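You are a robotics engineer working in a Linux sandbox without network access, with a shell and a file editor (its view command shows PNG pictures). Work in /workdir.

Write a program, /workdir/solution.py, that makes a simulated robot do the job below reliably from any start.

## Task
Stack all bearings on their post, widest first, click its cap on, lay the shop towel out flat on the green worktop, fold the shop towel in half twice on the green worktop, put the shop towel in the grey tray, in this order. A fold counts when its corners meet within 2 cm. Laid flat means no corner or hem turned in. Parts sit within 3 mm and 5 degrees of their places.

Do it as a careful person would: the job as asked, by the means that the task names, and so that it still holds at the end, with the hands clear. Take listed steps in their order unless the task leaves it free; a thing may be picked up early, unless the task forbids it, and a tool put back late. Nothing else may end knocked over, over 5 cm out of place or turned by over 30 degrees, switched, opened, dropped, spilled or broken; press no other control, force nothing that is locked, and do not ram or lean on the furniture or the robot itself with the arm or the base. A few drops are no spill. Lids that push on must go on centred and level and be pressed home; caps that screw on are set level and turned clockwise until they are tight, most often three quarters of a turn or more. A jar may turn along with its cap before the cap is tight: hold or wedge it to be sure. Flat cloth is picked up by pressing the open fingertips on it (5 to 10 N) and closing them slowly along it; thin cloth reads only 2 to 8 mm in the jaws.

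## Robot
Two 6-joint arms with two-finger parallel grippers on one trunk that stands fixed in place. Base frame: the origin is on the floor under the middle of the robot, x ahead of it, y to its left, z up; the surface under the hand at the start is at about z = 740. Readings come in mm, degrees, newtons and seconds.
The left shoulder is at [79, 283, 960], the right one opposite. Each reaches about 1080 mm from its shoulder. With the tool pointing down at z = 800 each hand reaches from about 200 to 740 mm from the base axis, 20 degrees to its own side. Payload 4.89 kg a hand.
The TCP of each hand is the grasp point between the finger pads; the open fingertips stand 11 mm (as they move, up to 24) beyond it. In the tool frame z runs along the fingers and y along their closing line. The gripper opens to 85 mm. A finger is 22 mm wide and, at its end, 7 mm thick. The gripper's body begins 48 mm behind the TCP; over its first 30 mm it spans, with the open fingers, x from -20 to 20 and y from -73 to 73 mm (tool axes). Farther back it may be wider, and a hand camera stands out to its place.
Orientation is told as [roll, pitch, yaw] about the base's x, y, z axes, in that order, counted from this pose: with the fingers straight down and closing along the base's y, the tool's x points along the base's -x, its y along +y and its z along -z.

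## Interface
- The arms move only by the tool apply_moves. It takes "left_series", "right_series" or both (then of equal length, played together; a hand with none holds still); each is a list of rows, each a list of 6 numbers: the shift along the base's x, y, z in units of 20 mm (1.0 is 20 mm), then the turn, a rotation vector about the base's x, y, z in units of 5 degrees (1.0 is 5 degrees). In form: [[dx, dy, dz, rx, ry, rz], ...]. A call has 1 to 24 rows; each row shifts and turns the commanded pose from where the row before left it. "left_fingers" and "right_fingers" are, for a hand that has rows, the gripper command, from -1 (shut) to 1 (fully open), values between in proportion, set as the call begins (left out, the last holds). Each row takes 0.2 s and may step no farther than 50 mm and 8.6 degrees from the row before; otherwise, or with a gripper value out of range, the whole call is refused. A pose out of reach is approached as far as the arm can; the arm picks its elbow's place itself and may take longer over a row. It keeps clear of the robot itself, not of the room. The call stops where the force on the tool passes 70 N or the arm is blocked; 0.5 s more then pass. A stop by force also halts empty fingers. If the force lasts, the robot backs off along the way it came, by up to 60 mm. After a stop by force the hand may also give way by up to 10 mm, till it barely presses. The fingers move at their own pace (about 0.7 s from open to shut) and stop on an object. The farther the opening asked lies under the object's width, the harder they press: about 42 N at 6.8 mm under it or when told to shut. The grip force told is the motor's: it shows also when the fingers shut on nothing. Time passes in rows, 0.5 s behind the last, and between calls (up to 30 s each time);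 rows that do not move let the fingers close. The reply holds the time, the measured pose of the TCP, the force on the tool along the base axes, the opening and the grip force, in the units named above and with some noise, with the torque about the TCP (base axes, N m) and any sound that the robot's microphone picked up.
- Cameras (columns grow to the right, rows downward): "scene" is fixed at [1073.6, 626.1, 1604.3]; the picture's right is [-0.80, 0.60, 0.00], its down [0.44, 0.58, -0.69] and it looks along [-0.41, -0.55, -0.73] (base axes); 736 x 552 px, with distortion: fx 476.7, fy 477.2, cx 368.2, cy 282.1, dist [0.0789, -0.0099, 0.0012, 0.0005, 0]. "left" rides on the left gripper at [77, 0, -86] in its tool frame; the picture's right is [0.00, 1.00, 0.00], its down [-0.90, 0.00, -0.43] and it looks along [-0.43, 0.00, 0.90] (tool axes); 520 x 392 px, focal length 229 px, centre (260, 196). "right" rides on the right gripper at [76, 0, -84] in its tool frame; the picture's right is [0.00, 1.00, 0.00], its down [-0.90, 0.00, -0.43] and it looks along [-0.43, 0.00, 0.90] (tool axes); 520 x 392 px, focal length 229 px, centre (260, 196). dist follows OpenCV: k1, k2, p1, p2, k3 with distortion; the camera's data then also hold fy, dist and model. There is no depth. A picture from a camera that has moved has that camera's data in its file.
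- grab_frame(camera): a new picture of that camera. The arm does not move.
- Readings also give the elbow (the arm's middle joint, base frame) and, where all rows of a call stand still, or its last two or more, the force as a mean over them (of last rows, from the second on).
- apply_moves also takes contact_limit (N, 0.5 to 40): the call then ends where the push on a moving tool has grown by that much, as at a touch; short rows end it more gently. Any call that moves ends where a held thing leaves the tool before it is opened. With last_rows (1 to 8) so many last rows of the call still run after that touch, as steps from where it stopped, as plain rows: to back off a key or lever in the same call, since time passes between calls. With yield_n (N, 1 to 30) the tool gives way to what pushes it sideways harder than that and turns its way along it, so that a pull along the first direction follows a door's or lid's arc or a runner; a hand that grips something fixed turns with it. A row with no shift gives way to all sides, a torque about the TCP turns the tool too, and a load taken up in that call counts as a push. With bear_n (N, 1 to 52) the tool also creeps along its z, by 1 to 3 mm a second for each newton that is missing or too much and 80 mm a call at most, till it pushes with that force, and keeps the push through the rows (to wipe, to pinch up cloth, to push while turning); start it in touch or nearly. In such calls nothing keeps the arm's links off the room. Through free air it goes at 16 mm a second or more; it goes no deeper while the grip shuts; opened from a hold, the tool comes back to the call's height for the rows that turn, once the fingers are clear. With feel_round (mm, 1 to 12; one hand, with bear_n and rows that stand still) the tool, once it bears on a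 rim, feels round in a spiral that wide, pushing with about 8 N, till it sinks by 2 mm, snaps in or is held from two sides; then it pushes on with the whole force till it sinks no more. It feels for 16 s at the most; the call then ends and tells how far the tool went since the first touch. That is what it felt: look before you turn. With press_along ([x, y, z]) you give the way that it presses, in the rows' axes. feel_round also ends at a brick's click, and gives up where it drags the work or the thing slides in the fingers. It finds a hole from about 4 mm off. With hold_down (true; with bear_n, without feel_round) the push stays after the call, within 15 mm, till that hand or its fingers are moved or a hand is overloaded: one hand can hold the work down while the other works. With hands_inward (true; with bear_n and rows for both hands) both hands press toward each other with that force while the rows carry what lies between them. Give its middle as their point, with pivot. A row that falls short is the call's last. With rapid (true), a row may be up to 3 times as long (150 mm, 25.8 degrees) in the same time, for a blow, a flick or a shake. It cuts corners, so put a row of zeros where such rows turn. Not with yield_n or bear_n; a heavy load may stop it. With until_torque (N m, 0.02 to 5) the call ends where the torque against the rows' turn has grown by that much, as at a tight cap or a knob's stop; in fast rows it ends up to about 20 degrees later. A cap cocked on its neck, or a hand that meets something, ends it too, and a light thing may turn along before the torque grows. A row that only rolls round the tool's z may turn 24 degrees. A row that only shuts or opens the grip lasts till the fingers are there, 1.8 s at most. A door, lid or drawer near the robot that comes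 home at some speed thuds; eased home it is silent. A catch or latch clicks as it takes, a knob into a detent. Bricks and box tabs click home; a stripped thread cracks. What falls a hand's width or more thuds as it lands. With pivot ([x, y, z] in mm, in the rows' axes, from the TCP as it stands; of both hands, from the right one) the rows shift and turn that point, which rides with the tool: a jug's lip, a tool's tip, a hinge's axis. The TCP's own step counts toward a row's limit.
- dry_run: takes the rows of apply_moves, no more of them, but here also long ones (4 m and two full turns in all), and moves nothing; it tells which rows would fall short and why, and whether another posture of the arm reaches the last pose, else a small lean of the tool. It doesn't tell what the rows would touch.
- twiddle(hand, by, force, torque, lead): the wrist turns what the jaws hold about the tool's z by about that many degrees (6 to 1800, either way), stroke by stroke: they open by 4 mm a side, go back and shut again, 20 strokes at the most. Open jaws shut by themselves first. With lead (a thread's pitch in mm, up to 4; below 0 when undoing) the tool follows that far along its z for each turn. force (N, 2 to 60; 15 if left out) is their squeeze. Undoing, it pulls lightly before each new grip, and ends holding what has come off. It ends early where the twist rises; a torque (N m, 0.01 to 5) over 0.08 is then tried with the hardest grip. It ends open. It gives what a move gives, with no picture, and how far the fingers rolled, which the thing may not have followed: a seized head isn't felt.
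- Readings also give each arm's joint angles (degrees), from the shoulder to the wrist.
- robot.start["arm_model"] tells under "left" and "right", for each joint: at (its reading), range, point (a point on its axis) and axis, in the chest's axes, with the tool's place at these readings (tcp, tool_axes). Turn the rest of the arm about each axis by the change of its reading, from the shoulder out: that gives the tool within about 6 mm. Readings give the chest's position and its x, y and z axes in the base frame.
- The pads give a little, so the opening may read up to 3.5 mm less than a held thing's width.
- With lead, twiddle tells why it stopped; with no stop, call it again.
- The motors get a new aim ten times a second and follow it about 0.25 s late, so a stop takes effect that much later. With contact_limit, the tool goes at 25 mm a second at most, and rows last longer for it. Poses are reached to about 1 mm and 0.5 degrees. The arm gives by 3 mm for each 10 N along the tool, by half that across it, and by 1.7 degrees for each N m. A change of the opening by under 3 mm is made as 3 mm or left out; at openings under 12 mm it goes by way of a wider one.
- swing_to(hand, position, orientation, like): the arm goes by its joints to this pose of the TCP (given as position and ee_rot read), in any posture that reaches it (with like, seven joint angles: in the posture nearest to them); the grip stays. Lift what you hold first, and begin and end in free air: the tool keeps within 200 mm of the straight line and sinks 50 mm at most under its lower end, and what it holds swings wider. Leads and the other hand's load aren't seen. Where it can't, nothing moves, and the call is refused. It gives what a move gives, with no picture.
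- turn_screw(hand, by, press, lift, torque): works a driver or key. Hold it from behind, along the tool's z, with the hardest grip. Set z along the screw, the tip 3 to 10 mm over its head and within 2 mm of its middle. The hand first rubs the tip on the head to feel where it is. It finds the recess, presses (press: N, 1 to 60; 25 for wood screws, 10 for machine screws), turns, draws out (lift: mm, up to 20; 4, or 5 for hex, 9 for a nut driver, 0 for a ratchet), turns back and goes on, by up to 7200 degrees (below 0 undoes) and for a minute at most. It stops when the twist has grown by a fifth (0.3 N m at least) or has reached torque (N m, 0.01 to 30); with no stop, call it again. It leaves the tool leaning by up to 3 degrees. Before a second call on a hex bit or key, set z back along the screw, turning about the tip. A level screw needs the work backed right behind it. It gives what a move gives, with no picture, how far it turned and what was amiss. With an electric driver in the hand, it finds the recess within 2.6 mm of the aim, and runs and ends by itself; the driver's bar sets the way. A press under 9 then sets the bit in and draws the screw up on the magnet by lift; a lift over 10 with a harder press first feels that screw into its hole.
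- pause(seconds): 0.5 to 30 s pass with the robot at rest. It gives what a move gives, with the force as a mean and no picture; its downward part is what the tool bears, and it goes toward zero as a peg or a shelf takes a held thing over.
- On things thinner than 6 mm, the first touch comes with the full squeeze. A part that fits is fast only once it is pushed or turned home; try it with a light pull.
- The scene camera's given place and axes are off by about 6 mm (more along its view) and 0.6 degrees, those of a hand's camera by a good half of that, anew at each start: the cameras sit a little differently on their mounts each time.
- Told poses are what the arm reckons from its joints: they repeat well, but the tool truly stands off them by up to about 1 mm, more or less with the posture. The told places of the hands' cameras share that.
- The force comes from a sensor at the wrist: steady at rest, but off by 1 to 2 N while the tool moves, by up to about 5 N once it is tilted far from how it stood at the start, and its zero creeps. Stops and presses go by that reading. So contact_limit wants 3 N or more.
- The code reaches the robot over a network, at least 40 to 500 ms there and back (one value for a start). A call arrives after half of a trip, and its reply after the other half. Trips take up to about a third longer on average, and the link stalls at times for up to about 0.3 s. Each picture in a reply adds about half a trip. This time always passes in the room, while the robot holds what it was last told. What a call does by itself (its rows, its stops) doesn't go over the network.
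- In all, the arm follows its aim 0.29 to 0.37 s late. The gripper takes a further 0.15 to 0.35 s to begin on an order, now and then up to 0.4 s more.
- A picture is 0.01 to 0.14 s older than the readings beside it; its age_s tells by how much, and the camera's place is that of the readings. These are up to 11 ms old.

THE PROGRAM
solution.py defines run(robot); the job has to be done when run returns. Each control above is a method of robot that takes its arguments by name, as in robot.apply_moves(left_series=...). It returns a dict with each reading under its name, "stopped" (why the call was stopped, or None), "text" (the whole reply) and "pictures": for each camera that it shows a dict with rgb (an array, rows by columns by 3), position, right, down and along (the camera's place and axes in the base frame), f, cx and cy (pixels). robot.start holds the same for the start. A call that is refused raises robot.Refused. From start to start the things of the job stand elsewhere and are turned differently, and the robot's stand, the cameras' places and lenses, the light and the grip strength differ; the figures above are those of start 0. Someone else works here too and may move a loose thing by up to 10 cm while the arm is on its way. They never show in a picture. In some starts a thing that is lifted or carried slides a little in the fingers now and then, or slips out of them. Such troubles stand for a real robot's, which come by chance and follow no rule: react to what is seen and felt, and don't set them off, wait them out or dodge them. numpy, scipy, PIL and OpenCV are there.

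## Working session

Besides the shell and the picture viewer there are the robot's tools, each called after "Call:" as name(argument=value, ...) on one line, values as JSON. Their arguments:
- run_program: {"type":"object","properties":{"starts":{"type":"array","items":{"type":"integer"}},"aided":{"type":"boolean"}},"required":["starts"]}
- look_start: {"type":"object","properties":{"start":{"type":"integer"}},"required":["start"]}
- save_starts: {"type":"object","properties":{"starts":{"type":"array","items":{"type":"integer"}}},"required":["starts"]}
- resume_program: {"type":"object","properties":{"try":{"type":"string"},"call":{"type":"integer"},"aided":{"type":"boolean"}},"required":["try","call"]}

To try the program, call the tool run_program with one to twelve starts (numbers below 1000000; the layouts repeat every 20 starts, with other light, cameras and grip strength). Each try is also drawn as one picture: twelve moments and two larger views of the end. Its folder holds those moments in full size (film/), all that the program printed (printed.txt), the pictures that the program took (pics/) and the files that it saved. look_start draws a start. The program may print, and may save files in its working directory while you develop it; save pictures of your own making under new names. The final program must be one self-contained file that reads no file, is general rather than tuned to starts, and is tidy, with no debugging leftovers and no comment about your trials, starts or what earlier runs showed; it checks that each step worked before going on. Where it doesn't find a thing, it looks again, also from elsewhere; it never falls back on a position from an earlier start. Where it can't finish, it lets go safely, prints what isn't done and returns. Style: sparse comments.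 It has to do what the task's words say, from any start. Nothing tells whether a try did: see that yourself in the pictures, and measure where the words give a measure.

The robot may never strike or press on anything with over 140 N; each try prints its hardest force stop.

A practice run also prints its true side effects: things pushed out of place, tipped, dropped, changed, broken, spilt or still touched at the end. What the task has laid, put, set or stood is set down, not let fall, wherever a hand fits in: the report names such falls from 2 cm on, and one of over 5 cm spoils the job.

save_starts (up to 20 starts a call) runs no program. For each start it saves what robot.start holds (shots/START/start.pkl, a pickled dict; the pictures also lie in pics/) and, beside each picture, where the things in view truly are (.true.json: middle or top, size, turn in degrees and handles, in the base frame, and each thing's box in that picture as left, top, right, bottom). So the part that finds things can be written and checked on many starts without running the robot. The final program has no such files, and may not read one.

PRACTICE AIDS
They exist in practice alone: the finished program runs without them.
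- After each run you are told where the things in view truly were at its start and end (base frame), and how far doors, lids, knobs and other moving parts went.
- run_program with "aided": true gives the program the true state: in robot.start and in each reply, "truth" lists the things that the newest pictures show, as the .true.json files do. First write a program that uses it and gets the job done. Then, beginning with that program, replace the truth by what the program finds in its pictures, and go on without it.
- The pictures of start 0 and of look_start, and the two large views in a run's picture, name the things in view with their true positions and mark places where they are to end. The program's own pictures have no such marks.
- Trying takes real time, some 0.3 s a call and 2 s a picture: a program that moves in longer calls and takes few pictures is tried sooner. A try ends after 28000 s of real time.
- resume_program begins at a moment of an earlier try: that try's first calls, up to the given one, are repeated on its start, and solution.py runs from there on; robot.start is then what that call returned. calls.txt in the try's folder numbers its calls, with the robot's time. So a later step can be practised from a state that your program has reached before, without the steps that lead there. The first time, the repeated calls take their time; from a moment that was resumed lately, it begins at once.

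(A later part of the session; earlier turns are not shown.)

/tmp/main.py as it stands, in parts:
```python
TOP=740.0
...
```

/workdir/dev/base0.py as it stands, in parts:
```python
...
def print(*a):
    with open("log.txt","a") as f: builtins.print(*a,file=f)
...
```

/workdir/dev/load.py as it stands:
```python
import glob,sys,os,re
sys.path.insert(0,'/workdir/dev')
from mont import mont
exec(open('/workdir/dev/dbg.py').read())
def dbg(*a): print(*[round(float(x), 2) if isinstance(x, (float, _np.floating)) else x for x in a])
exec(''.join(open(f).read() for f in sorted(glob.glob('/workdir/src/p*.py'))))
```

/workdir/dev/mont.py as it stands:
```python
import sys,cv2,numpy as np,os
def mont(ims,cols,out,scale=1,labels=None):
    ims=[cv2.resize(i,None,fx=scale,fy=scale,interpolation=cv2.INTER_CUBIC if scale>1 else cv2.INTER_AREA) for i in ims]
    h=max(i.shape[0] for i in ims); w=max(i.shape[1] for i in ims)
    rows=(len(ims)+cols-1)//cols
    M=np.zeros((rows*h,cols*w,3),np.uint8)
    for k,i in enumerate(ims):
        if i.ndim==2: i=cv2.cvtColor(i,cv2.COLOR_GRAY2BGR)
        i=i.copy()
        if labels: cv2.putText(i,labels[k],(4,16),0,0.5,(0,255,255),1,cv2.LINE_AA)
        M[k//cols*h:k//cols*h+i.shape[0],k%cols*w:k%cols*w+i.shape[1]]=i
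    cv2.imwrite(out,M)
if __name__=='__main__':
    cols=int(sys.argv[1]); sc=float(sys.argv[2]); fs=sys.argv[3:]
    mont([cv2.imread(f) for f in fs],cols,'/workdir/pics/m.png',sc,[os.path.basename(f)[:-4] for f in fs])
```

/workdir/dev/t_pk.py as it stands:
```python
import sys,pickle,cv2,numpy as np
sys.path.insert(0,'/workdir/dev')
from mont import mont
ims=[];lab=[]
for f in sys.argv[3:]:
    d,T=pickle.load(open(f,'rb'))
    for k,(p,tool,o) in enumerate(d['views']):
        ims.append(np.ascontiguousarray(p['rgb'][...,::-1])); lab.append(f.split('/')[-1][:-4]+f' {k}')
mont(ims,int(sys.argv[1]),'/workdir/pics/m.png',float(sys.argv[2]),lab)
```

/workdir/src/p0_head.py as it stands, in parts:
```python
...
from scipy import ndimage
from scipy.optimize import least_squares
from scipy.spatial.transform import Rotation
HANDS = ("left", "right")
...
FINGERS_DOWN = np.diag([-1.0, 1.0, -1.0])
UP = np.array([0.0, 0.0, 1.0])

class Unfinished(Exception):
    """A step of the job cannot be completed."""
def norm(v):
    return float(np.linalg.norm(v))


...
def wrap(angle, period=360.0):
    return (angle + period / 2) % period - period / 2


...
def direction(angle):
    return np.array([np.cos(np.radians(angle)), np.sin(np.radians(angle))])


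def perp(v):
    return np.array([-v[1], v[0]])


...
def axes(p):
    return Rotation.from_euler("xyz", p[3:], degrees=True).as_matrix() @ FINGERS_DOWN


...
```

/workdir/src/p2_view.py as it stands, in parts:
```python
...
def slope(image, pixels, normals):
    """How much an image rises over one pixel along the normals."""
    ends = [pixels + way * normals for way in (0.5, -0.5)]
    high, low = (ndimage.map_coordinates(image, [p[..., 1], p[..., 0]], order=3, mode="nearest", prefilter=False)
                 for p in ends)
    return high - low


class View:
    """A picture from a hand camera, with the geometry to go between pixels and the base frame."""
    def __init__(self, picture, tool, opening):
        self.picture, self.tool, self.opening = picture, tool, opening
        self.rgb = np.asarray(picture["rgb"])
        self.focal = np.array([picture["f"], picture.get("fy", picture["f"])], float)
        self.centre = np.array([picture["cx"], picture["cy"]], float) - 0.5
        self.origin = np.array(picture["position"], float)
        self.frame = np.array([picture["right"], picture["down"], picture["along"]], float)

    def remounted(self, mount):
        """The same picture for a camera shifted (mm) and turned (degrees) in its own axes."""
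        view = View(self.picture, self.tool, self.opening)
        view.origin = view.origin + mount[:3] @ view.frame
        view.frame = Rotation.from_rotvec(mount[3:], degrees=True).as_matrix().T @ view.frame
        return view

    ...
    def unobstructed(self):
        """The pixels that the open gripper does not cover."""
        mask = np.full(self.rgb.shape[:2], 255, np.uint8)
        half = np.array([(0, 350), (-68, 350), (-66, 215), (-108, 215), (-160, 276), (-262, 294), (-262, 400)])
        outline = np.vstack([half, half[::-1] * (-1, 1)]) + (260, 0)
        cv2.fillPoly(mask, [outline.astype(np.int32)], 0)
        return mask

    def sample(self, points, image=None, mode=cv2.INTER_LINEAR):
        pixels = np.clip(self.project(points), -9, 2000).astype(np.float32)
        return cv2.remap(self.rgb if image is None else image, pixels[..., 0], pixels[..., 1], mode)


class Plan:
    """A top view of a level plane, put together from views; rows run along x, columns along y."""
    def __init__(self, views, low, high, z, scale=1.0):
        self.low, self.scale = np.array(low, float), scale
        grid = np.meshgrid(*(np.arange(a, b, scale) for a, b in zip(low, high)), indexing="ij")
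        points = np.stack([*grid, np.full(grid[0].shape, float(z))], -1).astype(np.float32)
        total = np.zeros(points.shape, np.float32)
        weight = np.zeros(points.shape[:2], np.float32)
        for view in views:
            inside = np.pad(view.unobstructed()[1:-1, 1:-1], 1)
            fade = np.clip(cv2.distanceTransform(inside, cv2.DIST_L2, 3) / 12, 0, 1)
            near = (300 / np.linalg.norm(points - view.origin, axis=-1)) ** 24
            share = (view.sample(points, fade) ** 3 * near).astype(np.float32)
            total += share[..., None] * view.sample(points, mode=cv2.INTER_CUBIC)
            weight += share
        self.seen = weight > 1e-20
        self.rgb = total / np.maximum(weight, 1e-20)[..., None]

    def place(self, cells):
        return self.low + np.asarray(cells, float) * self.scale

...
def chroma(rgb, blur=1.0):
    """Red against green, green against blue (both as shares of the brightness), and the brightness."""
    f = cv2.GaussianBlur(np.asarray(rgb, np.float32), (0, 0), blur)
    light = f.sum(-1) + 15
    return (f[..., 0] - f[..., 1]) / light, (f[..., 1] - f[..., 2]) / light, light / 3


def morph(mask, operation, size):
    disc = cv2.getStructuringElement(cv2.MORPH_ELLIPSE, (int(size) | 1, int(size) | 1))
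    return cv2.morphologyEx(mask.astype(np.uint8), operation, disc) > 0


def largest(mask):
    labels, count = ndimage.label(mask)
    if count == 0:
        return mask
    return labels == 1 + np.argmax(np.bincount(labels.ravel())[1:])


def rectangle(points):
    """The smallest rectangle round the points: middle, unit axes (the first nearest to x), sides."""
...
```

```bash
cd /workdir; python3 - <<'E'
import re
s=open('src/p2_view.py').read()
s=s.replace('''        self.rgb = np.asarray(picture["rgb"])
''','''        self.rgb = np.asarray(picture["rgb"])
        self.cache = None
''')
s=s.replace('''    def sample(self, points, image=None''','''    def tones(self):
        """Smoothed logarithms of the colours; not a number where the gripper is in the way."""
        if self.cache is None:
            self.cache = np.log(cv2.GaussianBlur(self.rgb.astype(np.float32), (0, 0), 0.6) + 30)
            self.cache[np.pad(self.unobstructed()[1:-1, 1:-1], 1) == 0] = np.nan
        return self.cache

    def sample(self, points, image=None''')
s=s.replace("cv2.remap(self.rgb if image is None else image, pixels[..., 0], pixels[..., 1], mode)","cv2.remap(self.rgb if image is None else image, pixels[..., 0], pixels[..., 1], mode, None, cv2.BORDER_REPLICATE)")
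s=s.replace('''        mask = np.full(self.rgb.shape[:2], 255, np.uint8)
''','''        mask = np.pad(np.full(np.subtract(self.rgb.shape[:2], 2), 255, np.uint8), 1)
''')
s=s.replace("np.pad(self.unobstructed()[1:-1, 1:-1], 1) == 0","self.unobstructed() == 0")
s=s.replace('''            inside = np.pad(view.unobstructed()[1:-1, 1:-1], 1)
            fade = np.clip(cv2.distanceTransform(inside, cv2.DIST_L2, 3) / 12, 0, 1)''','''            fade = np.clip(cv2.distanceTransform(view.unobstructed(), cv2.DIST_L2, 3) / 12, 0, 1)''')
s+='''def edge_strength(view, points, normals, reach=0.0):
    """The colour step across runs of four points of each guessed outline; not a number where hidden."""
    half = max(reach, 0.8 * norm(points[0].mean(0) - view.origin) / view.focal[0])
    step = view.sample(points + half * normals, view.tones()) - view.sample(points - half * normals, view.tones())
    return np.sqrt(np.linalg.norm(step.reshape(len(points), -1, 4, 3).mean(2), axis=-1))


def support(strengths):
    """The mean strength along each guess, lower where little of it is seen."""
    strengths = np.hstack(strengths)
    return np.nansum(strengths, 1) / np.maximum(np.isfinite(strengths).sum(1), 24)


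def climb(score, start, spread, rounds=12, count=150):
    """A random search that closes in on the best guess; gives it and its score."""
    chance = np.random.default_rng(0)
    middle, scatter = np.array(start, float), np.diag(np.square(spread)) + 1e-9
    best = middle
    for _ in range(rounds):
        guesses = np.vstack([best, middle, chance.multivariate_normal(middle, scatter, count, check_valid="ignore")])
        values = score(guesses)
        good = guesses[np.argsort(-values)[:count // 12]]
        scatter = 0.25 * scatter + 0.75 * (good - middle).T @ (good - middle) / len(good)
        middle, best = good.mean(0), good[0]
    return best, float(values.max())


'''
open('src/p2_view.py','w').write(s)
E
cat > src/p3_parts.py <<'E'
BEARINGS = [Item(name=name + "-sealed bearing", width=width, bore=bore, height=height, seal=seal)
            for name, width, bore, height, seal in (
                ("white", 55, 30, 13, (0.01, 0.02)), ("black", 52, 25, 15, (0.0, 0.0)),
                ("blue", 47, 20, 14, (-0.09, -0.13)), ("red", 40, 17, 12, (0.28, 0.01)),
                ("green", 35, 15, 11, (-0.12, 0.1)), ("orange", 32, 12, 10, (0.2, 0.13)),
                ("brown", 26, 10, 8, (0.08, 0.02)))]
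CAP = Item(name="cap", width=24, height=18)
POST = Item(width=80, foot=14, height=110)
BOARD = Item(sides=np.array([320.0, 210.0]), height=9)
TRAY = Item(sides=np.array([260.0, 260.0]), height=34, floor=4)
DECK = TOP + BOARD.height


def spokes(normals, count=32):
    """Unit vectors all round each normal."""
    u = np.cross(np.where(abs(normals[:, 1:2]) < 0.9, (0, 1, 0), (1, 0, 0)), normals)
    u /= np.linalg.norm(u, axis=1, keepdims=True)
    angles = np.linspace(0, 2 * np.pi, count, endpoint=False)[:, None]
    return u[:, None] * np.cos(angles) + np.cross(normals, u)[:, None] * np.sin(angles)


def leaning(slopes):
    normals = np.c_[slopes, np.ones(len(slopes))]
    return normals / np.linalg.norm(normals, axis=1, keepdims=True)


def face_support(views, part, guesses):
    """How well the four circles of a bearing's face show, for guesses of its middle and slope."""
    radii = (part.bore + (part.width - part.bore) * np.array([0, 0.28, 0.715, 1])) / 2 + (0.7, 0, 0, -0.5)
    out = np.tile(spokes(leaning(guesses[:, 3:])), (1, 4, 1))
    points = guesses[:, None, :3] + np.repeat(radii, 32)[:, None] * out
    return support([edge_strength(view, points, out) for view in views])


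def fit_face(views, part, top, spread, normal=UP, rounds=12):
    """The middle and the normal of a bearing's upper face near a guess, and how clearly it shows."""
    shift, rise, tilt = spread
    best, score = climb(lambda guesses: face_support(views, part, guesses), [*top, *normal[:2] / normal[2]],
                        (shift, shift, rise, tilt, tilt), rounds)
    return Item(part=part, top=best[:3], normal=leaning(best[None, 3:])[0], score=score)


def seal_colour(views, found):
    ring = found.top + (found.part.width + found.part.bore) / 4 * spokes(found.normal[None])
    rgb = np.exp(np.nanmedian(np.hstack([view.sample(ring, view.tones()) for view in views])[0], 0)) - 30
    return -np.diff(rgb) / (rgb.sum() + 15), rgb.mean()


def round_spots(views, low, high, count):
    """Places that circular edges run round, the clearest first."""
    offsets = np.arange(-27, 28)[:, None] + 1j * np.arange(-27, 28)
    kernel = np.exp(-2j * np.angle(offsets)) * ((abs(offsets) > 3) & (abs(offsets) < 27)) / (abs(offsets) + 3)
    heat = 0
    for view in views:
        plan = Plan([view], low, high, DECK + 11)
        tones = np.log(cv2.GaussianBlur(plan.rgb, (0, 0), 0.7) + 30)
        edges = ((np.gradient(tones, axis=0) + 1j * np.gradient(tones, axis=1)) ** 2).sum(-1)
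        edges *= morph(plan.seen, cv2.MORPH_ERODE, 7) / np.sqrt(abs(edges) + 0.002)
        heat = np.maximum(heat, ndimage.gaussian_filter(fftconvolve(edges, kernel, "same").real, 1.0))
    peaks = np.argwhere((heat == ndimage.maximum_filter(heat, 31)) & (heat > 1.0))
    dbg_if(0, sorted(heat[tuple(peaks.T)].round(1))[::-1])
    return plan.place(sorted(peaks, key=lambda cell: -heat[tuple(cell)])[:count])
E
sed -i 's/^from scipy.optimize import least_squares/from scipy.optimize import least_squares\nfrom scipy.signal import fftconvolve/; s/^UP = np.array(\[0.0, 0.0, 1.0\])/UP = np.array([0.0, 0.0, 1.0])\nTOP = 740.0/' src/p0_head.py
cat > dev/t_part.py <<'E'
exec(open('/workdir/dev/load.py').read())
def dbg_if(c,*a): print(*[np.array(x) if isinstance(x,list) else x for x in a])
def views(f,hand='left'):
    d,T=pickle.load(open(f,'rb')); return [View(*v).remounted(d['mount'][hand]) for v in d['views']],T,d
for run in sys.argv[1:]:
    V,T,d=views(f'runs/{run}/board_00.pkl'); B=np.array(T['bearing board']['centre'][:2])
    t0=time.time(); S=round_spots(V,B-(230,170),B+(230,170),12); print(time.time()-t0)
    for s in S:
        n=min(T,key=lambda n:norm(np.array(T[n].get('centre',(0,0)))[:2]-s)); t=T[n]
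        t0=time.time(); F=[fit_face(V,p,[*s,DECK+p.height-2],(1.5,4,0.25),rounds=8) for p in BEARINGS]; dt=time.time()-t0
        f=max(F,key=lambda f:f.score); f=fit_face(V,f.part,f.top,(.5,1.5,.08),f.normal)
        print(n[:8],(s-t['centre'][:2]).round(),t.get('tilt'),' '.join(f'{x.score:.2f}' for x in F),f.part.name[:5],f'{f.score:.2f}',f.top-f.normal*f.part.height/2-t['centre'],f'tilt {np.degrees(np.arccos(f.normal[2])):.0f}',np.round(seal_colour(V,f)[0]*100),round(seal_colour(V,f)[1]),round(dt,1))
E
python3 dev/t_part.py 016_start0 016_start9
```

```text
[25.6 20.4 17.7 16.9 14.2 11.7  9.4  7.3  4.2  3.9  2.7  2.7  2.3  2.2  2.1  1.9  1.9  1.8  1.8  1.8  1.7  1.6  1.5  1.5  1.4  1.4  1.3  1.3  1.3  1.3  1.3  1.3  1.2  1.2  1.2  1.1  1.1  1. ]
0.12408137321472168
black-se [0. 1.] 0 0.69 0.89 0.74 0.66 0.62 0.57 0.58 black 0.89 [-0.2  0.  -1.8] tilt 0 [1. 0.] 82 0.3
blue-sea [1. 0.] 0 0.52 0.61 0.82 0.65 0.64 0.59 0.59 blue- 0.82 [-0.2  0.2 -2. ] tilt 2 [ -6. -14.] 145 0.3
red-seal [1. 2.] 0 0.47 0.57 0.65 0.78 0.71 0.65 0.62 red-s 0.78 [ 0.9  0.6 -0.4] tilt 3 [28.  2.] 128 0.3
brown-se [-3.  0.] 0 0.31 0.36 0.49 0.49 0.59 0.63 0.78 brown 0.78 [-0.  0. -2.] tilt 1 [4. 2.] 125 0.3
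orange-s [1. 0.] 0 0.37 0.42 0.44 0.51 0.58 0.68 0.67 orang 0.68 [-0.2 -0.1 -2.7] tilt 1 [17. 12.] 140 0.3
green-se [ 1. -1.] 22 0.38 0.42 0.48 0.57 0.65 0.70 0.74 brown 0.74 [-0.2  0.4 -1.1] tilt 21 [-4.  5.] 132 0.3
white-se [-2. -3.] 0 0.55 0.51 0.46 0.43 0.43 0.42 0.39 white 0.56 [-0.2 -0.1 -2.4] tilt 3 [-0.  1.] 232 0.3
bearing  [-3. -9.] 0 0.36 0.41 0.44 0.47 0.49 0.51 0.50 orang 0.51 [ -2.4  -4.  -52.9] tilt 17 [0. 1.] 155 0.3
keeper c [-1.  0.] 0 0.34 0.35 0.37 0.38 0.38 0.39 0.38 orang 0.39 [ 0.1 -2.5 -1. ] tilt 33 [ 7. 21.] 154 0.3
bearing  [28.  2.] 0 0.30 0.31 0.30 0.29 0.28 0.28 0.28 black 0.31 [ 25.4   3.8 -48.3] tilt 22 [-1. -1.] 111 0.3
red-seal [33. 16.] 0 0.33 0.35 0.32 0.33 0.35 0.33 0.31 black 0.36 [34.  10.8 11.3] tilt 52 [18.  4.] 142 0.3
keeper c [ -92. -101.] 0 0.29 0.28 0.29 0.30 0.31 0.30 0.31 green 0.31 [ -87.8 -105.2   -2.2] tilt 24 [-0.  0.] 37 0.3
[23.6 17.2 15.8 14.8 13.3  9.4  8.2  6.2  5.4  3.8  3.   2.7  2.4  2.4  2.3  2.2  2.2  2.2  2.1  2.   2.   1.9  1.9  1.9  1.8  1.6  1.6  1.5  1.5  1.5  1.5  1.4  1.4  1.4  1.3  1.3  1.3  1.3  1.3  1.2  1.2  1.2  1.
  1. ]
0.09521889686584473
black-se [-1.  0.] 0 0.70 0.87 0.71 0.66 0.60 0.54 0.49 black 0.87 [-1.  -0.6 -0.4] tilt 2 [2. 1.] 73 0.3
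red-seal [-1.  0.] 0 0.48 0.49 0.61 0.73 0.72 0.69 0.70 red-s 0.73 [-0.9 -0.3 -1.7] tilt 1 [30.  3.] 127 0.3
brown-se [2. 0.] 0 0.30 0.34 0.45 0.47 0.55 0.59 0.74 brown 0.74 [-1.1 -0.3 -0.8] tilt 2 [7. 5.] 119 0.3
orange-s [-3.  0.] 0 0.37 0.43 0.46 0.52 0.58 0.71 0.71 brown 0.72 [-2.6 -0.6  0.7] tilt 16 [6. 4.] 199 0.3
blue-sea [-1.  2.] 18 0.43 0.47 0.59 0.60 0.61 0.60 0.65 brown 0.65 [0.  1.7 4.6] tilt 13 [-1.  5.] 67 0.3
white-se [-3. -3.] 0 0.54 0.49 0.44 0.42 0.43 0.42 0.38 white 0.54 [-1.  -0.4 -0.6] tilt 1 [0. 1.] 242 0.3
bearing  [-12.  -6.] 0 0.40 0.39 0.44 0.48 0.47 0.52 0.52 orang 0.56 [ -5.   -3.4 -32.2] tilt 33 [3. 3.] 112 0.3
green-se [-1. -1.] 24 0.30 0.34 0.40 0.43 0.50 0.54 0.55 brown 0.55 [ 4.9 -1.5 15. ] tilt 20 [-10.  11.] 102 0.3
keeper c [0. 2.] 28 0.38 0.39 0.38 0.39 0.41 0.41 0.46 brown 0.45 [  1.9 -10.7  30.9] tilt 27 [ 7. 21.] 170 0.3
bearing  [28. -2.] 0 0.31 0.30 0.29 0.29 0.27 0.26 0.27 white 0.31 [ 22.7  -4.3 -43.3] tilt 36 [-2.  1.] 106 0.3
red-seal [38. 19.] 0 0.34 0.36 0.32 0.30 0.31 0.29 0.38 brown 0.39 [29.4  6.3 35.5] tilt 55 [4. 5.] 116 0.3
green-se [-56. -93.] 24 0.29 0.27 0.26 0.28 0.34 0.34 0.38 brown 0.41 [ -52.2 -107.9  -13.4] tilt 64 [-3.  4.] 87 0.3
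```

```bash
cd /workdir; cat > dev/t_seal.py <<'E'
exec(open('/workdir/dev/load.py').read())
def views(f,hand='left'):
    d,T=pickle.load(open(f,'rb')); return [View(*v).remounted(d['mount'][hand]) for v in d['views']],T,d
def true_pose(T,p):
    t=T[p.name]; c=np.array(t['centre']); n=UP.copy(); B=np.array(T['bearing post']['centre'][:2])+(85,40)
    if t['tilt']>4:
        rel = (c[:2] - B) / (160, 105); k = np.argmax(abs(rel)); out = np.zeros(2); out[k] = np.sign(rel[k])
        n = np.r_[np.sin(np.radians(t['tilt'])) * out, np.cos(np.radians(t['tilt']))]
    return c+n*p.height/2,n
if __name__=='__main__':
  R={p.name:[] for p in BEARINGS}
  for f in glob.glob('runs/01[13]_*/overview_00.pkl')+glob.glob('runs/016*/board_00.pkl'):
    V,T,d=views(f)
    if 'overview' in f: V=V[::2]
    for p in BEARINGS:
        if p.name not in T: continue
        top,n=true_pose(T,p); g=fit_face(V,p,top,(.5,.5,.02),n,6)
        ring = g.top + (p.width + p.bore) / 4 * spokes(g.normal[None])
        for v in V:
            s=v.sample(ring,v.tones())[0]
            if np.isfinite(s).all(): m=s.mean(0); R[p.name].append([m[0]-m[1],m[1]-m[2],m.mean(),face_support([v],p,np.r_[g.top,g.normal[:2]/g.normal[2]][None])[0]])
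  np.set_printoptions(precision=2)
  for k,r in R.items(): print(k,len(r),*np.percentile(r,[0,50,100],axis=0).T)
E
python3 dev/t_seal.py
```

```text
white-sealed bearing 30 [-0.01  0.    0.05] [-0.    0.02  0.08] [5.37 5.61 5.65] [0.39 0.65 0.8 ]
black-sealed bearing 34 [-0.    0.05  0.08] [0.   0.06 0.14] [4.38 4.77 5.24] [0.56 0.75 1.16]
blue-sealed bearing 36 [-0.23 -0.12 -0.05] [-0.36 -0.25 -0.12] [4.9  5.07 5.47] [0.54 0.69 0.97]
red-sealed bearing 32 [0.3  0.48 0.68] [0.02 0.09 0.16] [4.73 5.02 5.28] [0.49 0.62 0.92]
green-sealed bearing 27 [-0.32 -0.1  -0.05] [0.09 0.18 0.27] [4.8  5.   5.43] [0.42 0.57 0.91]
orange-sealed bearing 32 [0.12 0.25 0.39] [0.11 0.27 0.46] [4.98 5.3  5.44] [0.4  0.54 0.8 ]
brown-sealed bearing 36 [0.03 0.1  0.2 ] [0.03 0.1  0.19] [4.7  5.14 5.53] [0.37 0.51 0.82]
```

```bash
cd /workdir; python3 - <<'E'
s=open('src/p3_parts.py').read()
a=s.index('BEARINGS = '); b=s.index('CAP = ')
s='''# Each seal's look is given in logarithms: red over green, green over blue, brightness.
BEARINGS = [Item(name=name + "-sealed bearing", width=width, bore=bore, height=height, seal=seal)
            for name, width, bore, height, seal in (
                ("white", 55, 30, 13, (0.01, 0.02, 5.6)), ("black", 52, 25, 15, (0.04, 0.05, 4.6)),
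                ("blue", 47, 20, 14, (-0.18, -0.3, 5.0)), ("red", 40, 17, 12, (0.58, 0.08, 4.95)),
                ("green", 35, 15, 11, (-0.22, 0.2, 4.8)), ("orange", 32, 12, 10, (0.33, 0.36, 5.25)),
                ("brown", 26, 10, 8, (0.15, 0.1, 4.95)))]
'''+s[b:]
a=s.index('def face_support'); b=s.index('def fit_face')
s=s[:a]+'''def face_support(views, part, guesses):
    """How well a bearing's four circles and its seal show, for guesses of the middle and slope of its face."""
    radii = (part.bore + (part.width - part.bore) * np.array([0, 0.28, 0.715, 1])) / 2 + (0.7, 0, 0, -0.5)
    round_about = spokes(leaning(guesses[:, 3:]))
    out = np.tile(round_about, (1, 4, 1))
    points = guesses[:, None, :3] + np.repeat(radii, 32)[:, None] * out
    seal = guesses[:, None, :3] + radii[1:3].mean() * round_about
    tones = np.hstack([view.sample(seal, view.tones()) for view in views])
    looks = np.dstack([-np.diff(tones), tones.mean(-1)])
    likeness = np.clip(0.5 - np.linalg.norm((looks - part.seal) * (1, 1, 0.3), axis=-1), 0, 0.42)
    return support([edge_strength(view, points, out) for view in views]) + 0.8 * support([likeness])


'''+s[b:]
a=s.index('def seal_colour'); b=s.index('def round_spots')
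s=s[:a]+s[b:]
s=s.replace("    dbg_if(0, sorted(heat[tuple(peaks.T)].round(1))[::-1])\n","").replace("(heat > 1.0)","(heat > 2.0)")
open('src/p3_parts.py','w').write(s)
E
cat > dev/t_part.py <<'E'
exec(open('/workdir/dev/t_seal.py').read().split("if __name__")[0])
from scipy.optimize import linear_sum_assignment
for f in sys.argv[1:]:
    V,T,d=views(f); B=np.array(T['bearing board']['centre'][:2])
    if 'overview' in f: V=V[::2]
    S=round_spots(V,B-(230,170),B+(230,170),12); S=[s for s in S if norm(s-B+(85,40))>45]
    F=[[fit_face(V,p,[*s,DECK+p.height-2],(1.5,3,0.25),rounds=8) for s in S] for p in BEARINGS]
    M=np.array([[x.score for x in r] for r in F]); print(f)
    for i,j in zip(*linear_sum_assignment(-M)):
        g=F[i][j]; g=fit_face(V,g.part,g.top,(.7,1.5,.12),g.normal); top,n=true_pose(T,g.part)
        e=g.top-top; a=np.degrees(np.arccos(min(1,g.normal@n)))
        if 'board' in f or norm(e[:2])>2.5 or a>8 or T[g.part.name]['tilt']>4: print('  ',g.part.name[:6],f'{g.score:.2f} rival type {np.delete(M[:,j],i).max():.2f} rival spot {np.delete(M[i],j).max():.2f}',e,f'{a:.0f}',T[g.part.name]['tilt'])
E
python3 dev/t_part.py runs/016*/board_00.pkl runs/013*/overview_00.pkl
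```

```text
runs/016_start0/board_00.pkl
   white- 0.89 rival type 0.68 rival spot 0.89 [ 0.2 -0.2 -2.6] 3 0
   black- 1.23 rival type 0.89 rival spot 0.74 [-0.1  0.  -1.8] 0 0
   blue-s 1.14 rival type 0.85 rival spot 0.82 [-0.1  0.  -2. ] 2 0
   red-se 1.11 rival type 0.89 rival spot 0.66 [ 0.1  0.  -2.7] 2 0
   green- 0.98 rival type 0.96 rival spot 0.75 [-0.5  0.4 -2.8] 1 22
   orange 0.97 rival type 0.94 rival spot 0.78 [-0.1  0.  -2.8] 1 0
   brown- 1.11 rival type 0.71 rival spot 0.96 [-0.1  0.  -2. ] 1 0
runs/016_start9/board_00.pkl
   white- 0.88 rival type 0.66 rival spot 0.88 [-0.9 -0.4 -0.6] 1 0
   black- 1.20 rival type 0.88 rival spot 0.72 [-0.9 -0.4 -0.4] 2 0
   blue-s 0.92 rival type 0.85 rival spot 0.78 [-0.9 -0.6 -0.5] 4 18
   red-se 1.04 rival type 0.99 rival spot 0.66 [-0.8 -0.1 -1.8] 1 0
   green- 0.81 rival type 0.74 rival spot 0.73 [-2.  -1.1 -6. ] 7 24
   orange 1.00 rival type 0.97 rival spot 0.83 [-1.1 -0.1 -1.4] 5 0
   brown- 1.06 rival type 0.70 rival spot 0.99 [-1.  -0.3 -0.8] 2 0
runs/013_start0/overview_00.pkl
   green- 0.87 rival type 0.87 rival spot 0.83 [-0.  -0.8 -2.9] 13 22
runs/013_start12/overview_00.pkl
   brown- 0.98 rival type 0.70 rival spot 1.11 [-0.2 -0.5  0.4] 28 0
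runs/013_start16/overview_00.pkl
   green- 0.72 rival type 0.88 rival spot 0.77 [-1.8 -0.3 -5.5] 1 25
   brown- 0.70 rival type 0.52 rival spot 0.97 [ 1.6 -0.4 -4. ] 12 0
runs/013_start18/overview_00.pkl
   blue-s 1.07 rival type 0.95 rival spot 0.84 [ 0.2  0.9 -0.4] 3 19
   green- 0.93 rival type 0.80 rival spot 0.87 [-0.6  3.4 -2.6] 8 22
   brown- 0.85 rival type 0.55 rival spot 0.97 [0.1 0.7 0.4] 56 0
runs/013_start3/overview_00.pkl
   orange 0.78 rival type 0.77 rival spot 0.73 [-0.8  0.1 -0.5] 13 0
   brown- 0.76 rival type 0.58 rival spot 0.90 [-1.8  0.1 -2.6] 32 0
runs/013_start9/overview_00.pkl
   blue-s 1.00 rival type 0.95 rival spot 0.81 [-0.4  0.9 -1.4] 2 18
   green- 0.90 rival type 0.88 rival spot 0.83 [ 0.4  1.3 -1.7] 10 24
   brown- 0.89 rival type 0.61 rival spot 1.11 [-0.9  0.7 -1.4] 29 0
```

```bash
cd /workdir; cat >> src/p3_parts.py <<'E'


def fit_post(views, place, spread=1.5):
    """Where the post's blue foot stands near a guess of the middle of its top, and how clearly its rim shows."""
    out = spokes(UP[None], 64)

    def score(guesses):
        rim = np.c_[guesses, np.full(len(guesses), place[2] - 0.5)][:, None] + POST.width / 2 * out
        steps = []
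        for view in views:
            points = rim - (POST.foot - 1) * UP * (((view.origin - rim) * out).sum(-1, keepdims=True) > 0)
            half = 1.0 * norm(place - view.origin) / view.focal[0]
            step = view.sample(points + half * out, view.tones()) - view.sample(points - half * out, view.tones())
            steps.append(np.clip(step[..., 0] - step[..., 2], 0, None))
        return support(steps)

    best, clarity = climb(score, place[:2], (spread, spread), 8)
    return np.r_[best, place[2]], clarity


def blue_disc(plan):
    """The middle of the patch that looks most like the post's foot."""
    red, yellow, _ = chroma(plan.rgb)
    blue = (red + yellow < -0.015) & (yellow < 0.01) & plan.seen
    reach = int(62 / plan.scale)
    radius = plan.scale * np.hypot(*np.ogrid[-reach:reach + 1, -reach:reach + 1])
    kernel = 1.0 * ((radius > 24) & (radius < POST.width / 2)) - 0.5 * ((radius > 44) & (radius < 62))
    heat = fftconvolve(blue * 1.0, kernel, "same")
    return plan.place(np.unravel_index(heat.argmax(), heat.shape))


def fit_box(views, sides, z, place):
    """A level rectangle of known size near a place."""
    along = np.linspace(-0.45, 0.45, 20)[:, None]
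    normals = np.repeat([(1, 0), (0, 1), (-1, 0), (0, -1)], 20, 0)
    outline = (normals / 2 + np.tile(along, (4, 1)) * normals[:, ::-1]) * sides

    def score(guesses, reach):
        turn = np.exp(1j * np.radians(guesses[:, 2:]))
        points = guesses[:, :2] @ (1, 1j) + (turn * (outline @ (1, 1j))).T
        points, out = points.T, turn * (normals @ (1, 1j))
        points = np.dstack([points.real, points.imag, np.full(points.shape, z)])
        out = np.dstack([out.real, out.imag, 0 * out.real])
        steps = []
        for view in views:
            beyond, within = (view.sample(points + way * reach * out, view.tones()) for way in (1, -1))
            steps.append(np.clip((beyond - within) @ (-1.0, 1.2, -0.2), -0.1, 0.3))
        return support(steps)

    best = max(([*place, yaw] for yaw in range(0, 180, 6)), key=lambda guess: score(np.array([guess]), 16)[0])
    for reach in (12, 5, 2):
        best = climb(lambda guesses: score(guesses, reach), best, (reach, reach, reach / 3), 6)[0]
    first = direction(best[2])
    return Item(centre=best[:2], axes=np.array([first, perp(first)]), sides=sides, yaw=best[2])


def outside(box, xy):
    """How far places lie outside a rectangle; below zero within it."""
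    beyond = abs((np.asarray(xy)[..., :2] - box.centre) @ box.axes.T) - box.sides / 2
    return np.linalg.norm(np.maximum(beyond, 0), axis=-1) + np.minimum(beyond.max(-1), 0)


def greens(plan):
    red, yellow, _ = chroma(plan.rgb)
    return (yellow - red > 0.07) & (red < -0.015) & (yellow > 0.01) & plan.seen


class Bench:
    """Where the worktop and the fixed things on it are, from an overview."""

    def __init__(self, views):
        area = (120, -1000), (1150, 700), TOP, 2.0
        self.plan = plan = Plan(views, *area)
        bare = largest(morph(np.any([greens(Plan([view], *area)) for view in views], 0), cv2.MORPH_OPEN, 5))
        if bare.sum() < 4e4:
            raise Unfinished("the green worktop is not in sight")
        cells = np.argwhere(bare)
        rows, columns = bare[bare.sum(1) > 100], bare[:, bare.sum(0) > 100]
        near = plan.place((np.percentile(columns.argmax(0), 25), np.percentile(rows.argmax(1), 25)))
        far = plan.place((cells[:, 0].max(), rows.shape[1] - np.percentile(rows[:, ::-1].argmax(1), 25)))
        self.front = near[0]
        self.worktop = Item(centre=(near + far) / 2, axes=np.eye(2), sides=far - near)
        self.places = plan.place(np.moveaxis(np.indices(bare.shape), 0, -1))
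        covered = ~bare & (outside(self.worktop, self.places) < -6)
        red, yellow, _ = chroma(plan.rgb, 2)
        warmth = red + yellow - np.median((red + yellow)[bare])
        towel = morph((red > 0.1) & (yellow < 0.5 * red), cv2.MORPH_OPEN, 3)
        towel = morph(largest(morph(towel, cv2.MORPH_CLOSE, 11)), cv2.MORPH_DILATE, 25)
        self.board = fit_box(views, BOARD.sides, DECK, self.middle(covered & ~towel & (warmth > 0.085) & (yellow > 0.05)))
        self.tray = fit_box(views, TRAY.sides, TOP + TRAY.height, self.middle(covered & (abs(warmth - 0.03) < 0.05)))
        other = covered & ~towel & (outside(self.board, self.places) > 45) & (outside(self.tray, self.places) > 15)
        self.room = 2.0 * ndimage.distance_transform_edt(~morph(other, cv2.MORPH_OPEN, 9))
        self.post = None

    def middle(self, mask):
        mask = ndimage.binary_fill_holes(largest(morph(mask, cv2.MORPH_OPEN, 5)))
        if mask.sum() < 4000:
            raise Unfinished("the board or the tray is not in sight")
        return rectangle(self.places[mask]).centre
E
cat > dev/t_bench.py <<'E'
exec(open('/workdir/dev/load.py').read())
ims=[]
for f in sys.argv[1:]:
    d,T=pickle.load(open(f,'rb')); V=[View(*v).remounted(d.get('mount',{h:np.zeros(6) for h in HANDS})[HANDS[k%2]]) for k,v in enumerate(d['views'])]
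    t0=time.time(); b=Bench(V); dt=time.time()-t0
    p=np.array(T['bearing post']['centre'][:2]); W=p+(274,-350); tr=T['grey tray']
    g=blue_disc(Plan(V[::2],b.board.centre-230,b.board.centre+230,763)); P,c=fit_post(V[::2],np.r_[g,763],3)
    print(f[5:16],'front',round(b.front-W[0]+394),'y',b.worktop.centre[1]-W[1],b.worktop.sides,'board',b.board.centre-p-(85,40),round(wrap(b.board.yaw,180),1),'tray',b.tray.centre-tr.get('top',tr.get('centre'))[:2],round(wrap(b.tray.yaw-tr['yaw'],90),1),'post',g-p,P[:2]-p,round(c,2),round(dt,1))
    im=np.clip(b.plan.rgb,0,255).astype('uint8'); im[b.room==0]=(255,0,255)
    for x in (b.board,b.tray,b.worktop): im[abs(outside(x,b.places))<2]=255
    ims.append(im[...,::-1])
mont(ims,4,'pics/m.png',0.45)
E
python3 dev/t_bench.py runs/01[136]*/overview_00.pkl
```

```text
011_start0/ front -5 y 0.0 [ 750. 1240.] board [-1.8  0.4] 0.0 tray [ 6.2 -5.4] 0.3 post [0.2 0.4] [-0.1  0.4] 0.25 1.0
011_start12 front -5 y 1.0 [ 808. 1238.] board [0.8 0. ] 0.1 tray [10.3  0.8] 0.4 post [-1.2  0. ] [0.2 0.8] 0.27 0.9
011_start16 front -5 y 0.0 [ 800. 1240.] board [-0.5 -0.1] 0.0 tray [ 5.7 -6.7] 0.1 post [ 0.5 -2.1] [-1.5  1.4] 0.22 0.9
011_start18 front 17 y 1.0 [ 802. 1242.] board [0.5 0.3] 0.1 tray [ 7.9 -5.1] -0.1 post [0.5 0.3] [0.1 0.7] 0.27 0.9
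011_start3/ front -5 y -1.0 [ 800. 1242.] board [0.6 0.2] -0.1 tray [7.  1.9] 0.2 post [0.6 1.2] [ 0.6 -0.3] 0.24 0.9
011_start9/ front -5 y -1.0 [ 804. 1242.] board [0.8 0.6] 0.1 tray [ 7.3 -5. ] 0.1 post [-1.2  1.6] [-0.2  0.4] 0.26 0.9
013_start0/ front -5 y 0.0 [ 750. 1240.] board [-0.8 -0.3] 0.1 tray [ 6.4 -4.9] 0.3 post [0.2 0.7] [ 0.5 -0.2] 0.25 0.9
013_start12 front -5 y -1.0 [ 806. 1238.] board [ 0.2 -1.3] 0.1 tray [ 9.9 -1. ] 0.5 post [-1.8 -0.3] [-0.1 -0.4] 0.27 1.0
013_start16 front -5 y 0.0 [ 800. 1240.] board [-0.4 -0.2] -0.1 tray [ 5.7 -6.6] 0.1 post [-0.4 -2.2] [-1.5  1.4] 0.22 0.9
013_start18 front 19 y 1.0 [ 800. 1242.] board [0.6 1. ] 0.1 tray [ 8.4 -4.1] -0.2 post [1.6 1. ] [0.5 1.1] 0.27 0.9
013_start3/ front -5 y 0.0 [ 800. 1240.] board [ 0.4 -0.4] -0.0 tray [6.2 3.2] 0.1 post [-0.6 -2.4] [-0.8 -0.8] 0.24 0.9
013_start9/ front -5 y -1.0 [ 804. 1242.] board [0.9 0.6] 0.1 tray [6.9 6.4] 0.3 post [-2.1  1.6] [-0.1  0.5] 0.26 0.9
016_start0/ front -5 y 0.0 [ 750. 1240.] board [-0.9 -0.2] 0.1 tray [ 6.4 -4.9] 0.4 post [0.1 0.8] [ 0.6 -0.2] 0.25 0.9
016_start9/ front -5 y -2.0 [ 802. 1244.] board [ 0.3 -0.9] 0.1 tray [ 6.6 -6.5] 0.1 post [-2.7  0.1] [-0.7 -0.6] 0.26 0.8
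```

View /workdir/pics/m.png

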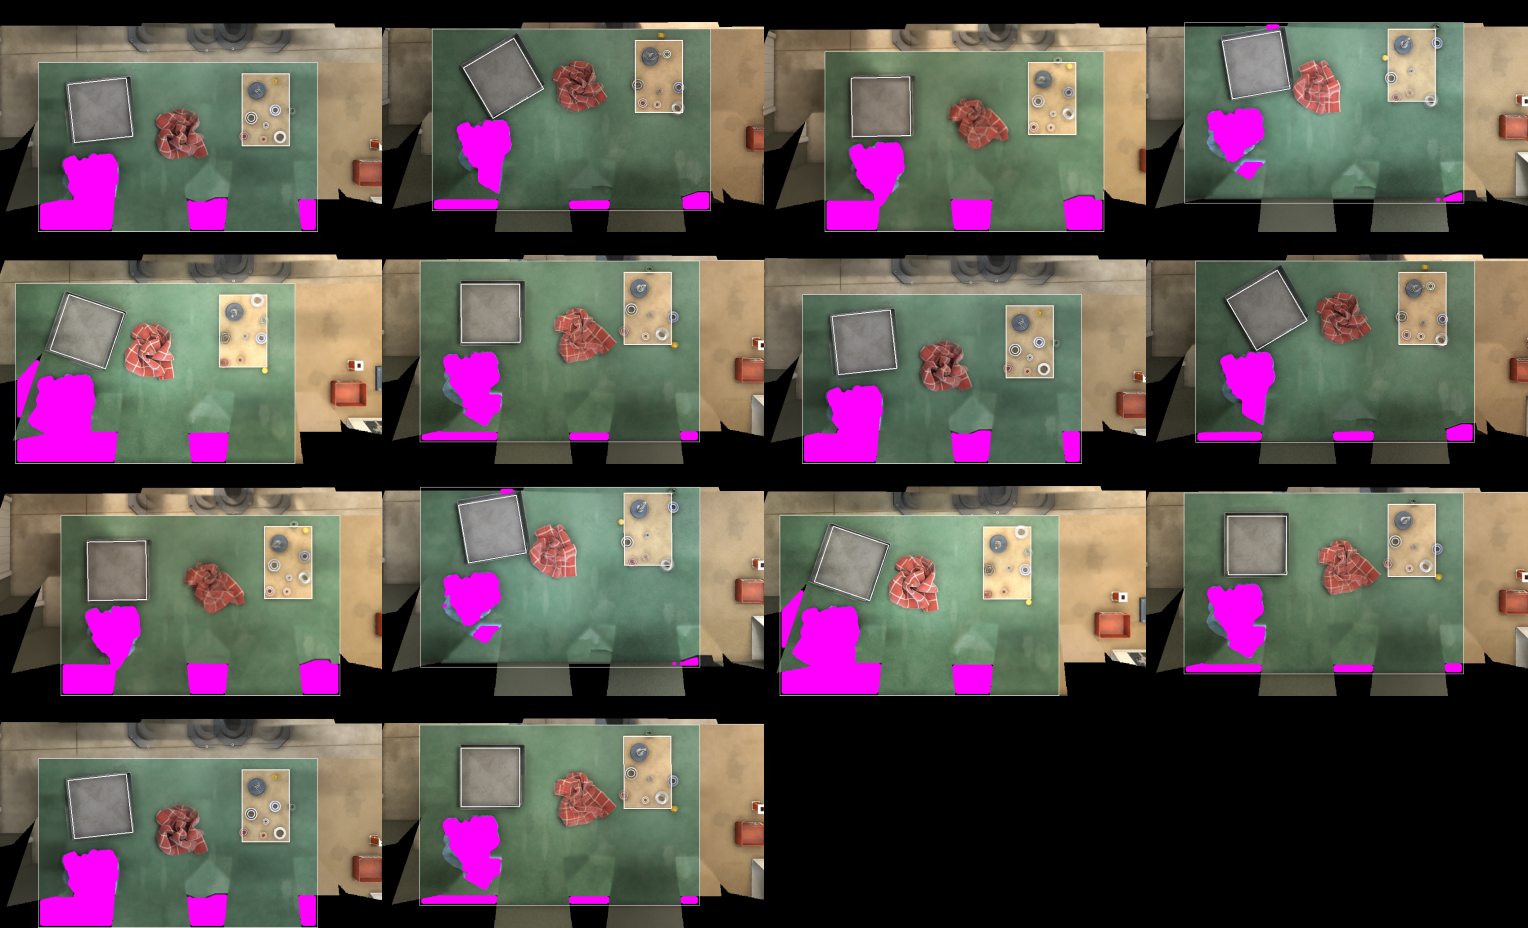

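```bash
cd /workdir; python3 - <<'E'
exec(open('/workdir/dev/load.py').read())
import json
for s in range(20):
    T={}
    for f in glob.glob(f'shots/{s}/pics/*.true.json'):
        t=json.load(open(f))
        for x in (t['things'] if isinstance(t,dict) else t): T[x['name']]=x
    print(s,T.get('bearing post',{}).get('centre'),T.get('green worktop',{}).get('top'),[(k,T['grey tray'].get(k)) for k in ('top','centre','size','yaw')] if 'grey tray' in T else '')
for f in ('runs/013_start0/overview_00.pkl','runs/013_start12/overview_00.pkl','runs/013_start9/overview_00.pkl'):
    d,T=pickle.load(open(f,'rb')); V=[View(*v).remounted(d['mount'][HANDS[k%2]]) for k,v in enumerate(d['views'])]
    tr=T['grey tray']; c=np.array(tr.get('top',tr.get('centre'))[:2])
    print([(s,(fit_box(V,np.array([s,s]),774,c+3).centre-c).round(1).tolist()) for s in (266,270,272,274,276,280)])
E
```

```text
0 [523.0, 140.0, 804.0] [797.0, -210.0, 740.0] [('top', [603.0, -550.0, 744.0]), ('centre', None), ('size', [260.0, 260.0]), ('yaw', -84.0)]
1 [473.0, 90.0, 804.0] [747.0, -260.0, 740.0] [('top', [513.0, -576.0, 744.0]), ('centre', None), ('size', [260.0, 260.0]), ('yaw', -93.0)]
2 [423.0, 190.0, 804.0] [697.0, -160.0, 740.0] [('top', [513.0, -452.0, 744.0]), ('centre', None), ('size', [260.0, 260.0]), ('yaw', -98.0)]
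3 [473.0, 40.0, 804.0] [747.0, -310.0, 740.0] [('top', [555.0, -615.0, 744.0]), ('centre', None), ('size', [260.0, 260.0]), ('yaw', -109.0)]
4 [473.0, 190.0, 804.0] [747.0, -160.0, 740.0] [('top', [536.0, -504.0, 744.0]), ('centre', None), ('size', [260.0, 260.0]), ('yaw', -100.0)]
5 [373.0, 190.0, 804.0] [647.0, -160.0, 740.0] [('top', [450.0, -506.0, 744.0]), ('centre', None), ('size', [260.0, 260.0]), ('yaw', -116.0)]
6 [373.0, 90.0, 804.0] [647.0, -260.0, 740.0] [('top', [465.0, -616.0, 744.0]), ('centre', None), ('size', [260.0, 260.0]), ('yaw', -104.0)]
7 [473.0, 240.0, 804.0] [747.0, -110.0, 740.0] [('top', [588.0, -467.0, 744.0]), ('centre', None), ('size', [260.0, 260.0]), ('yaw', -96.0)]
8 [473.0, 140.0, 804.0] [747.0, -210.0, 740.0] [('top', [556.0, -565.0, 744.0]), ('centre', None), ('size', [260.0, 260.0]), ('yaw', -117.0)]
9 [373.0, 140.0, 804.0] [647.0, -210.0, 740.0] [('top', [474.0, -513.0, 744.0]), ('centre', None), ('size', [260.0, 260.0]), ('yaw', -90.0)]
10 [473.0, 140.0, 804.0] [747.0, -210.0, 740.0] [('top', [566.0, -519.0, 744.0]), ('centre', None), ('size', [260.0, 260.0]), ('yaw', -96.0)]
11 [373.0, 190.0, 804.0] None [('top', [496.0, -452.0, 744.0]), ('centre', None), ('size', [260.0, 260.0]), ('yaw', -94.0)]
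12 [373.0, 190.0, 804.0] [647.0, -160.0, 740.0] [('top', [457.0, -462.0, 744.0]), ('centre', None), ('size', [260.0, 260.0]), ('yaw', -60.0)]
13 [473.0, 90.0, 804.0] [747.0, -260.0, 740.0] [('top', [546.0, -629.0, 744.0]), ('centre', None), ('size', [260.0, 260.0]), ('yaw', -84.0)]
14 [473.0, 140.0, 804.0] [747.0, -210.0, 740.0] [('top', [596.0, -585.0, 744.0]), ('centre', None), ('size', [260.0, 260.0]), ('yaw', -96.0)]
15 [423.0, 90.0, 804.0] [697.0, -260.0, 740.0] [('top', [523.0, -551.0, 744.0]), ('centre', None), ('size', [260.0, 260.0]), ('yaw', -77.0)]
16 [473.0, 240.0, 804.0] [747.0, -110.0, 740.0] [('top', [588.0, -474.0, 744.0]), ('centre', None), ('size', [260.0, 260.0]), ('yaw', -89.0)]
17 [373.0, 90.0, 804.0] [647.0, -260.0, 740.0] [('top', [453.0, -546.0, 744.0]), ('centre', None), ('size', [260.0, 260.0]), ('yaw', -76.0)]
18 None [597.0, -210.0, 740.0] 
19 [523.0, 140.0, 804.0] [797.0, -210.0, 740.0] [('top', [594.0, -512.0, 744.0]), ('centre', None), ('size', [260.0, 260.0]), ('yaw', -93.0)]
[(266, [2.4, -2.2]), (270, [-0.3, -0.2]), (272, [-0.4, 0.8]), (274, [-0.7, 1.2]), (276, [-1.5, 2.0]), (280, [-4.5, 3.5])]
[(266, [6.1, 0.7]), (270, [1.9, 0.8]), (272, [1.8, 1.0]), (274, [2.0, 1.6]), (276, [1.7, 3.5]), (280, [-3.8, 3.0])]
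[(266, [3.9, -1.7]), (270, [1.2, 0.4]), (272, [1.4, 0.7]), (274, [1.2, 1.3]), (276, [0.7, 2.0]), (280, [-2.9, 4.9])]
```

```bash
cd /workdir; grep -n "bear_n" runs/016_start0/log.txt | cut -c1-220; grep -h -i "thud\|heard" runs/*/log.txt | cut -c1-50,120-260 | head -5; python3 - <<'E'
import pickle
s=pickle.load(open('shots/0/start.pkl','rb')); print([k for k in s])
E
R=runs/016_start0; python3 dev/t_pk.py 3 1.0 $R/cap_00.pkl $R/capover_00.pkl $R/capon_00.pkl $R/after_06.pkl
```

```text
145:      mv 212.8 8  {'bear_n': 10} |l [523.1 139.9 875.8   0.1   0.    0.1] F[-1.2  0.4  8.5] o23.7/42  heard=snap
153:      mv 215.4 8  {'bear_n': 20} |l [523.3 139.7 875.6   0.    0.    0.1] F[-3.8  1.4 19.1] o23.7/42 
161:      mv 218.1 8  {'bear_n': 35} |l [524.  139.7 872.1  -0.3  -0.3   0.1] F[-4.3  1.3 30.9] o23.7/42 
      mv 212.8 8  {'bear_n': 10} |l [523.1 139.9 8
heard: snap
['stopped', 'text', 'clock', 'left_position', 'left_ee_rot', 'left_ft_force', 'left_wrist_torque', 'left_opening', 'left_finger_force', 'left_joint angles', 'left_elbow', 'right_position', 'right_ee_rot', 'right_ft_force', 'right_wrist_torque', 'right_opening', 'right_finger_force', 'right_joint angles', 'right_elbow', 'chest position', 'chest axes', 'pictures', 'arm_model']
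```

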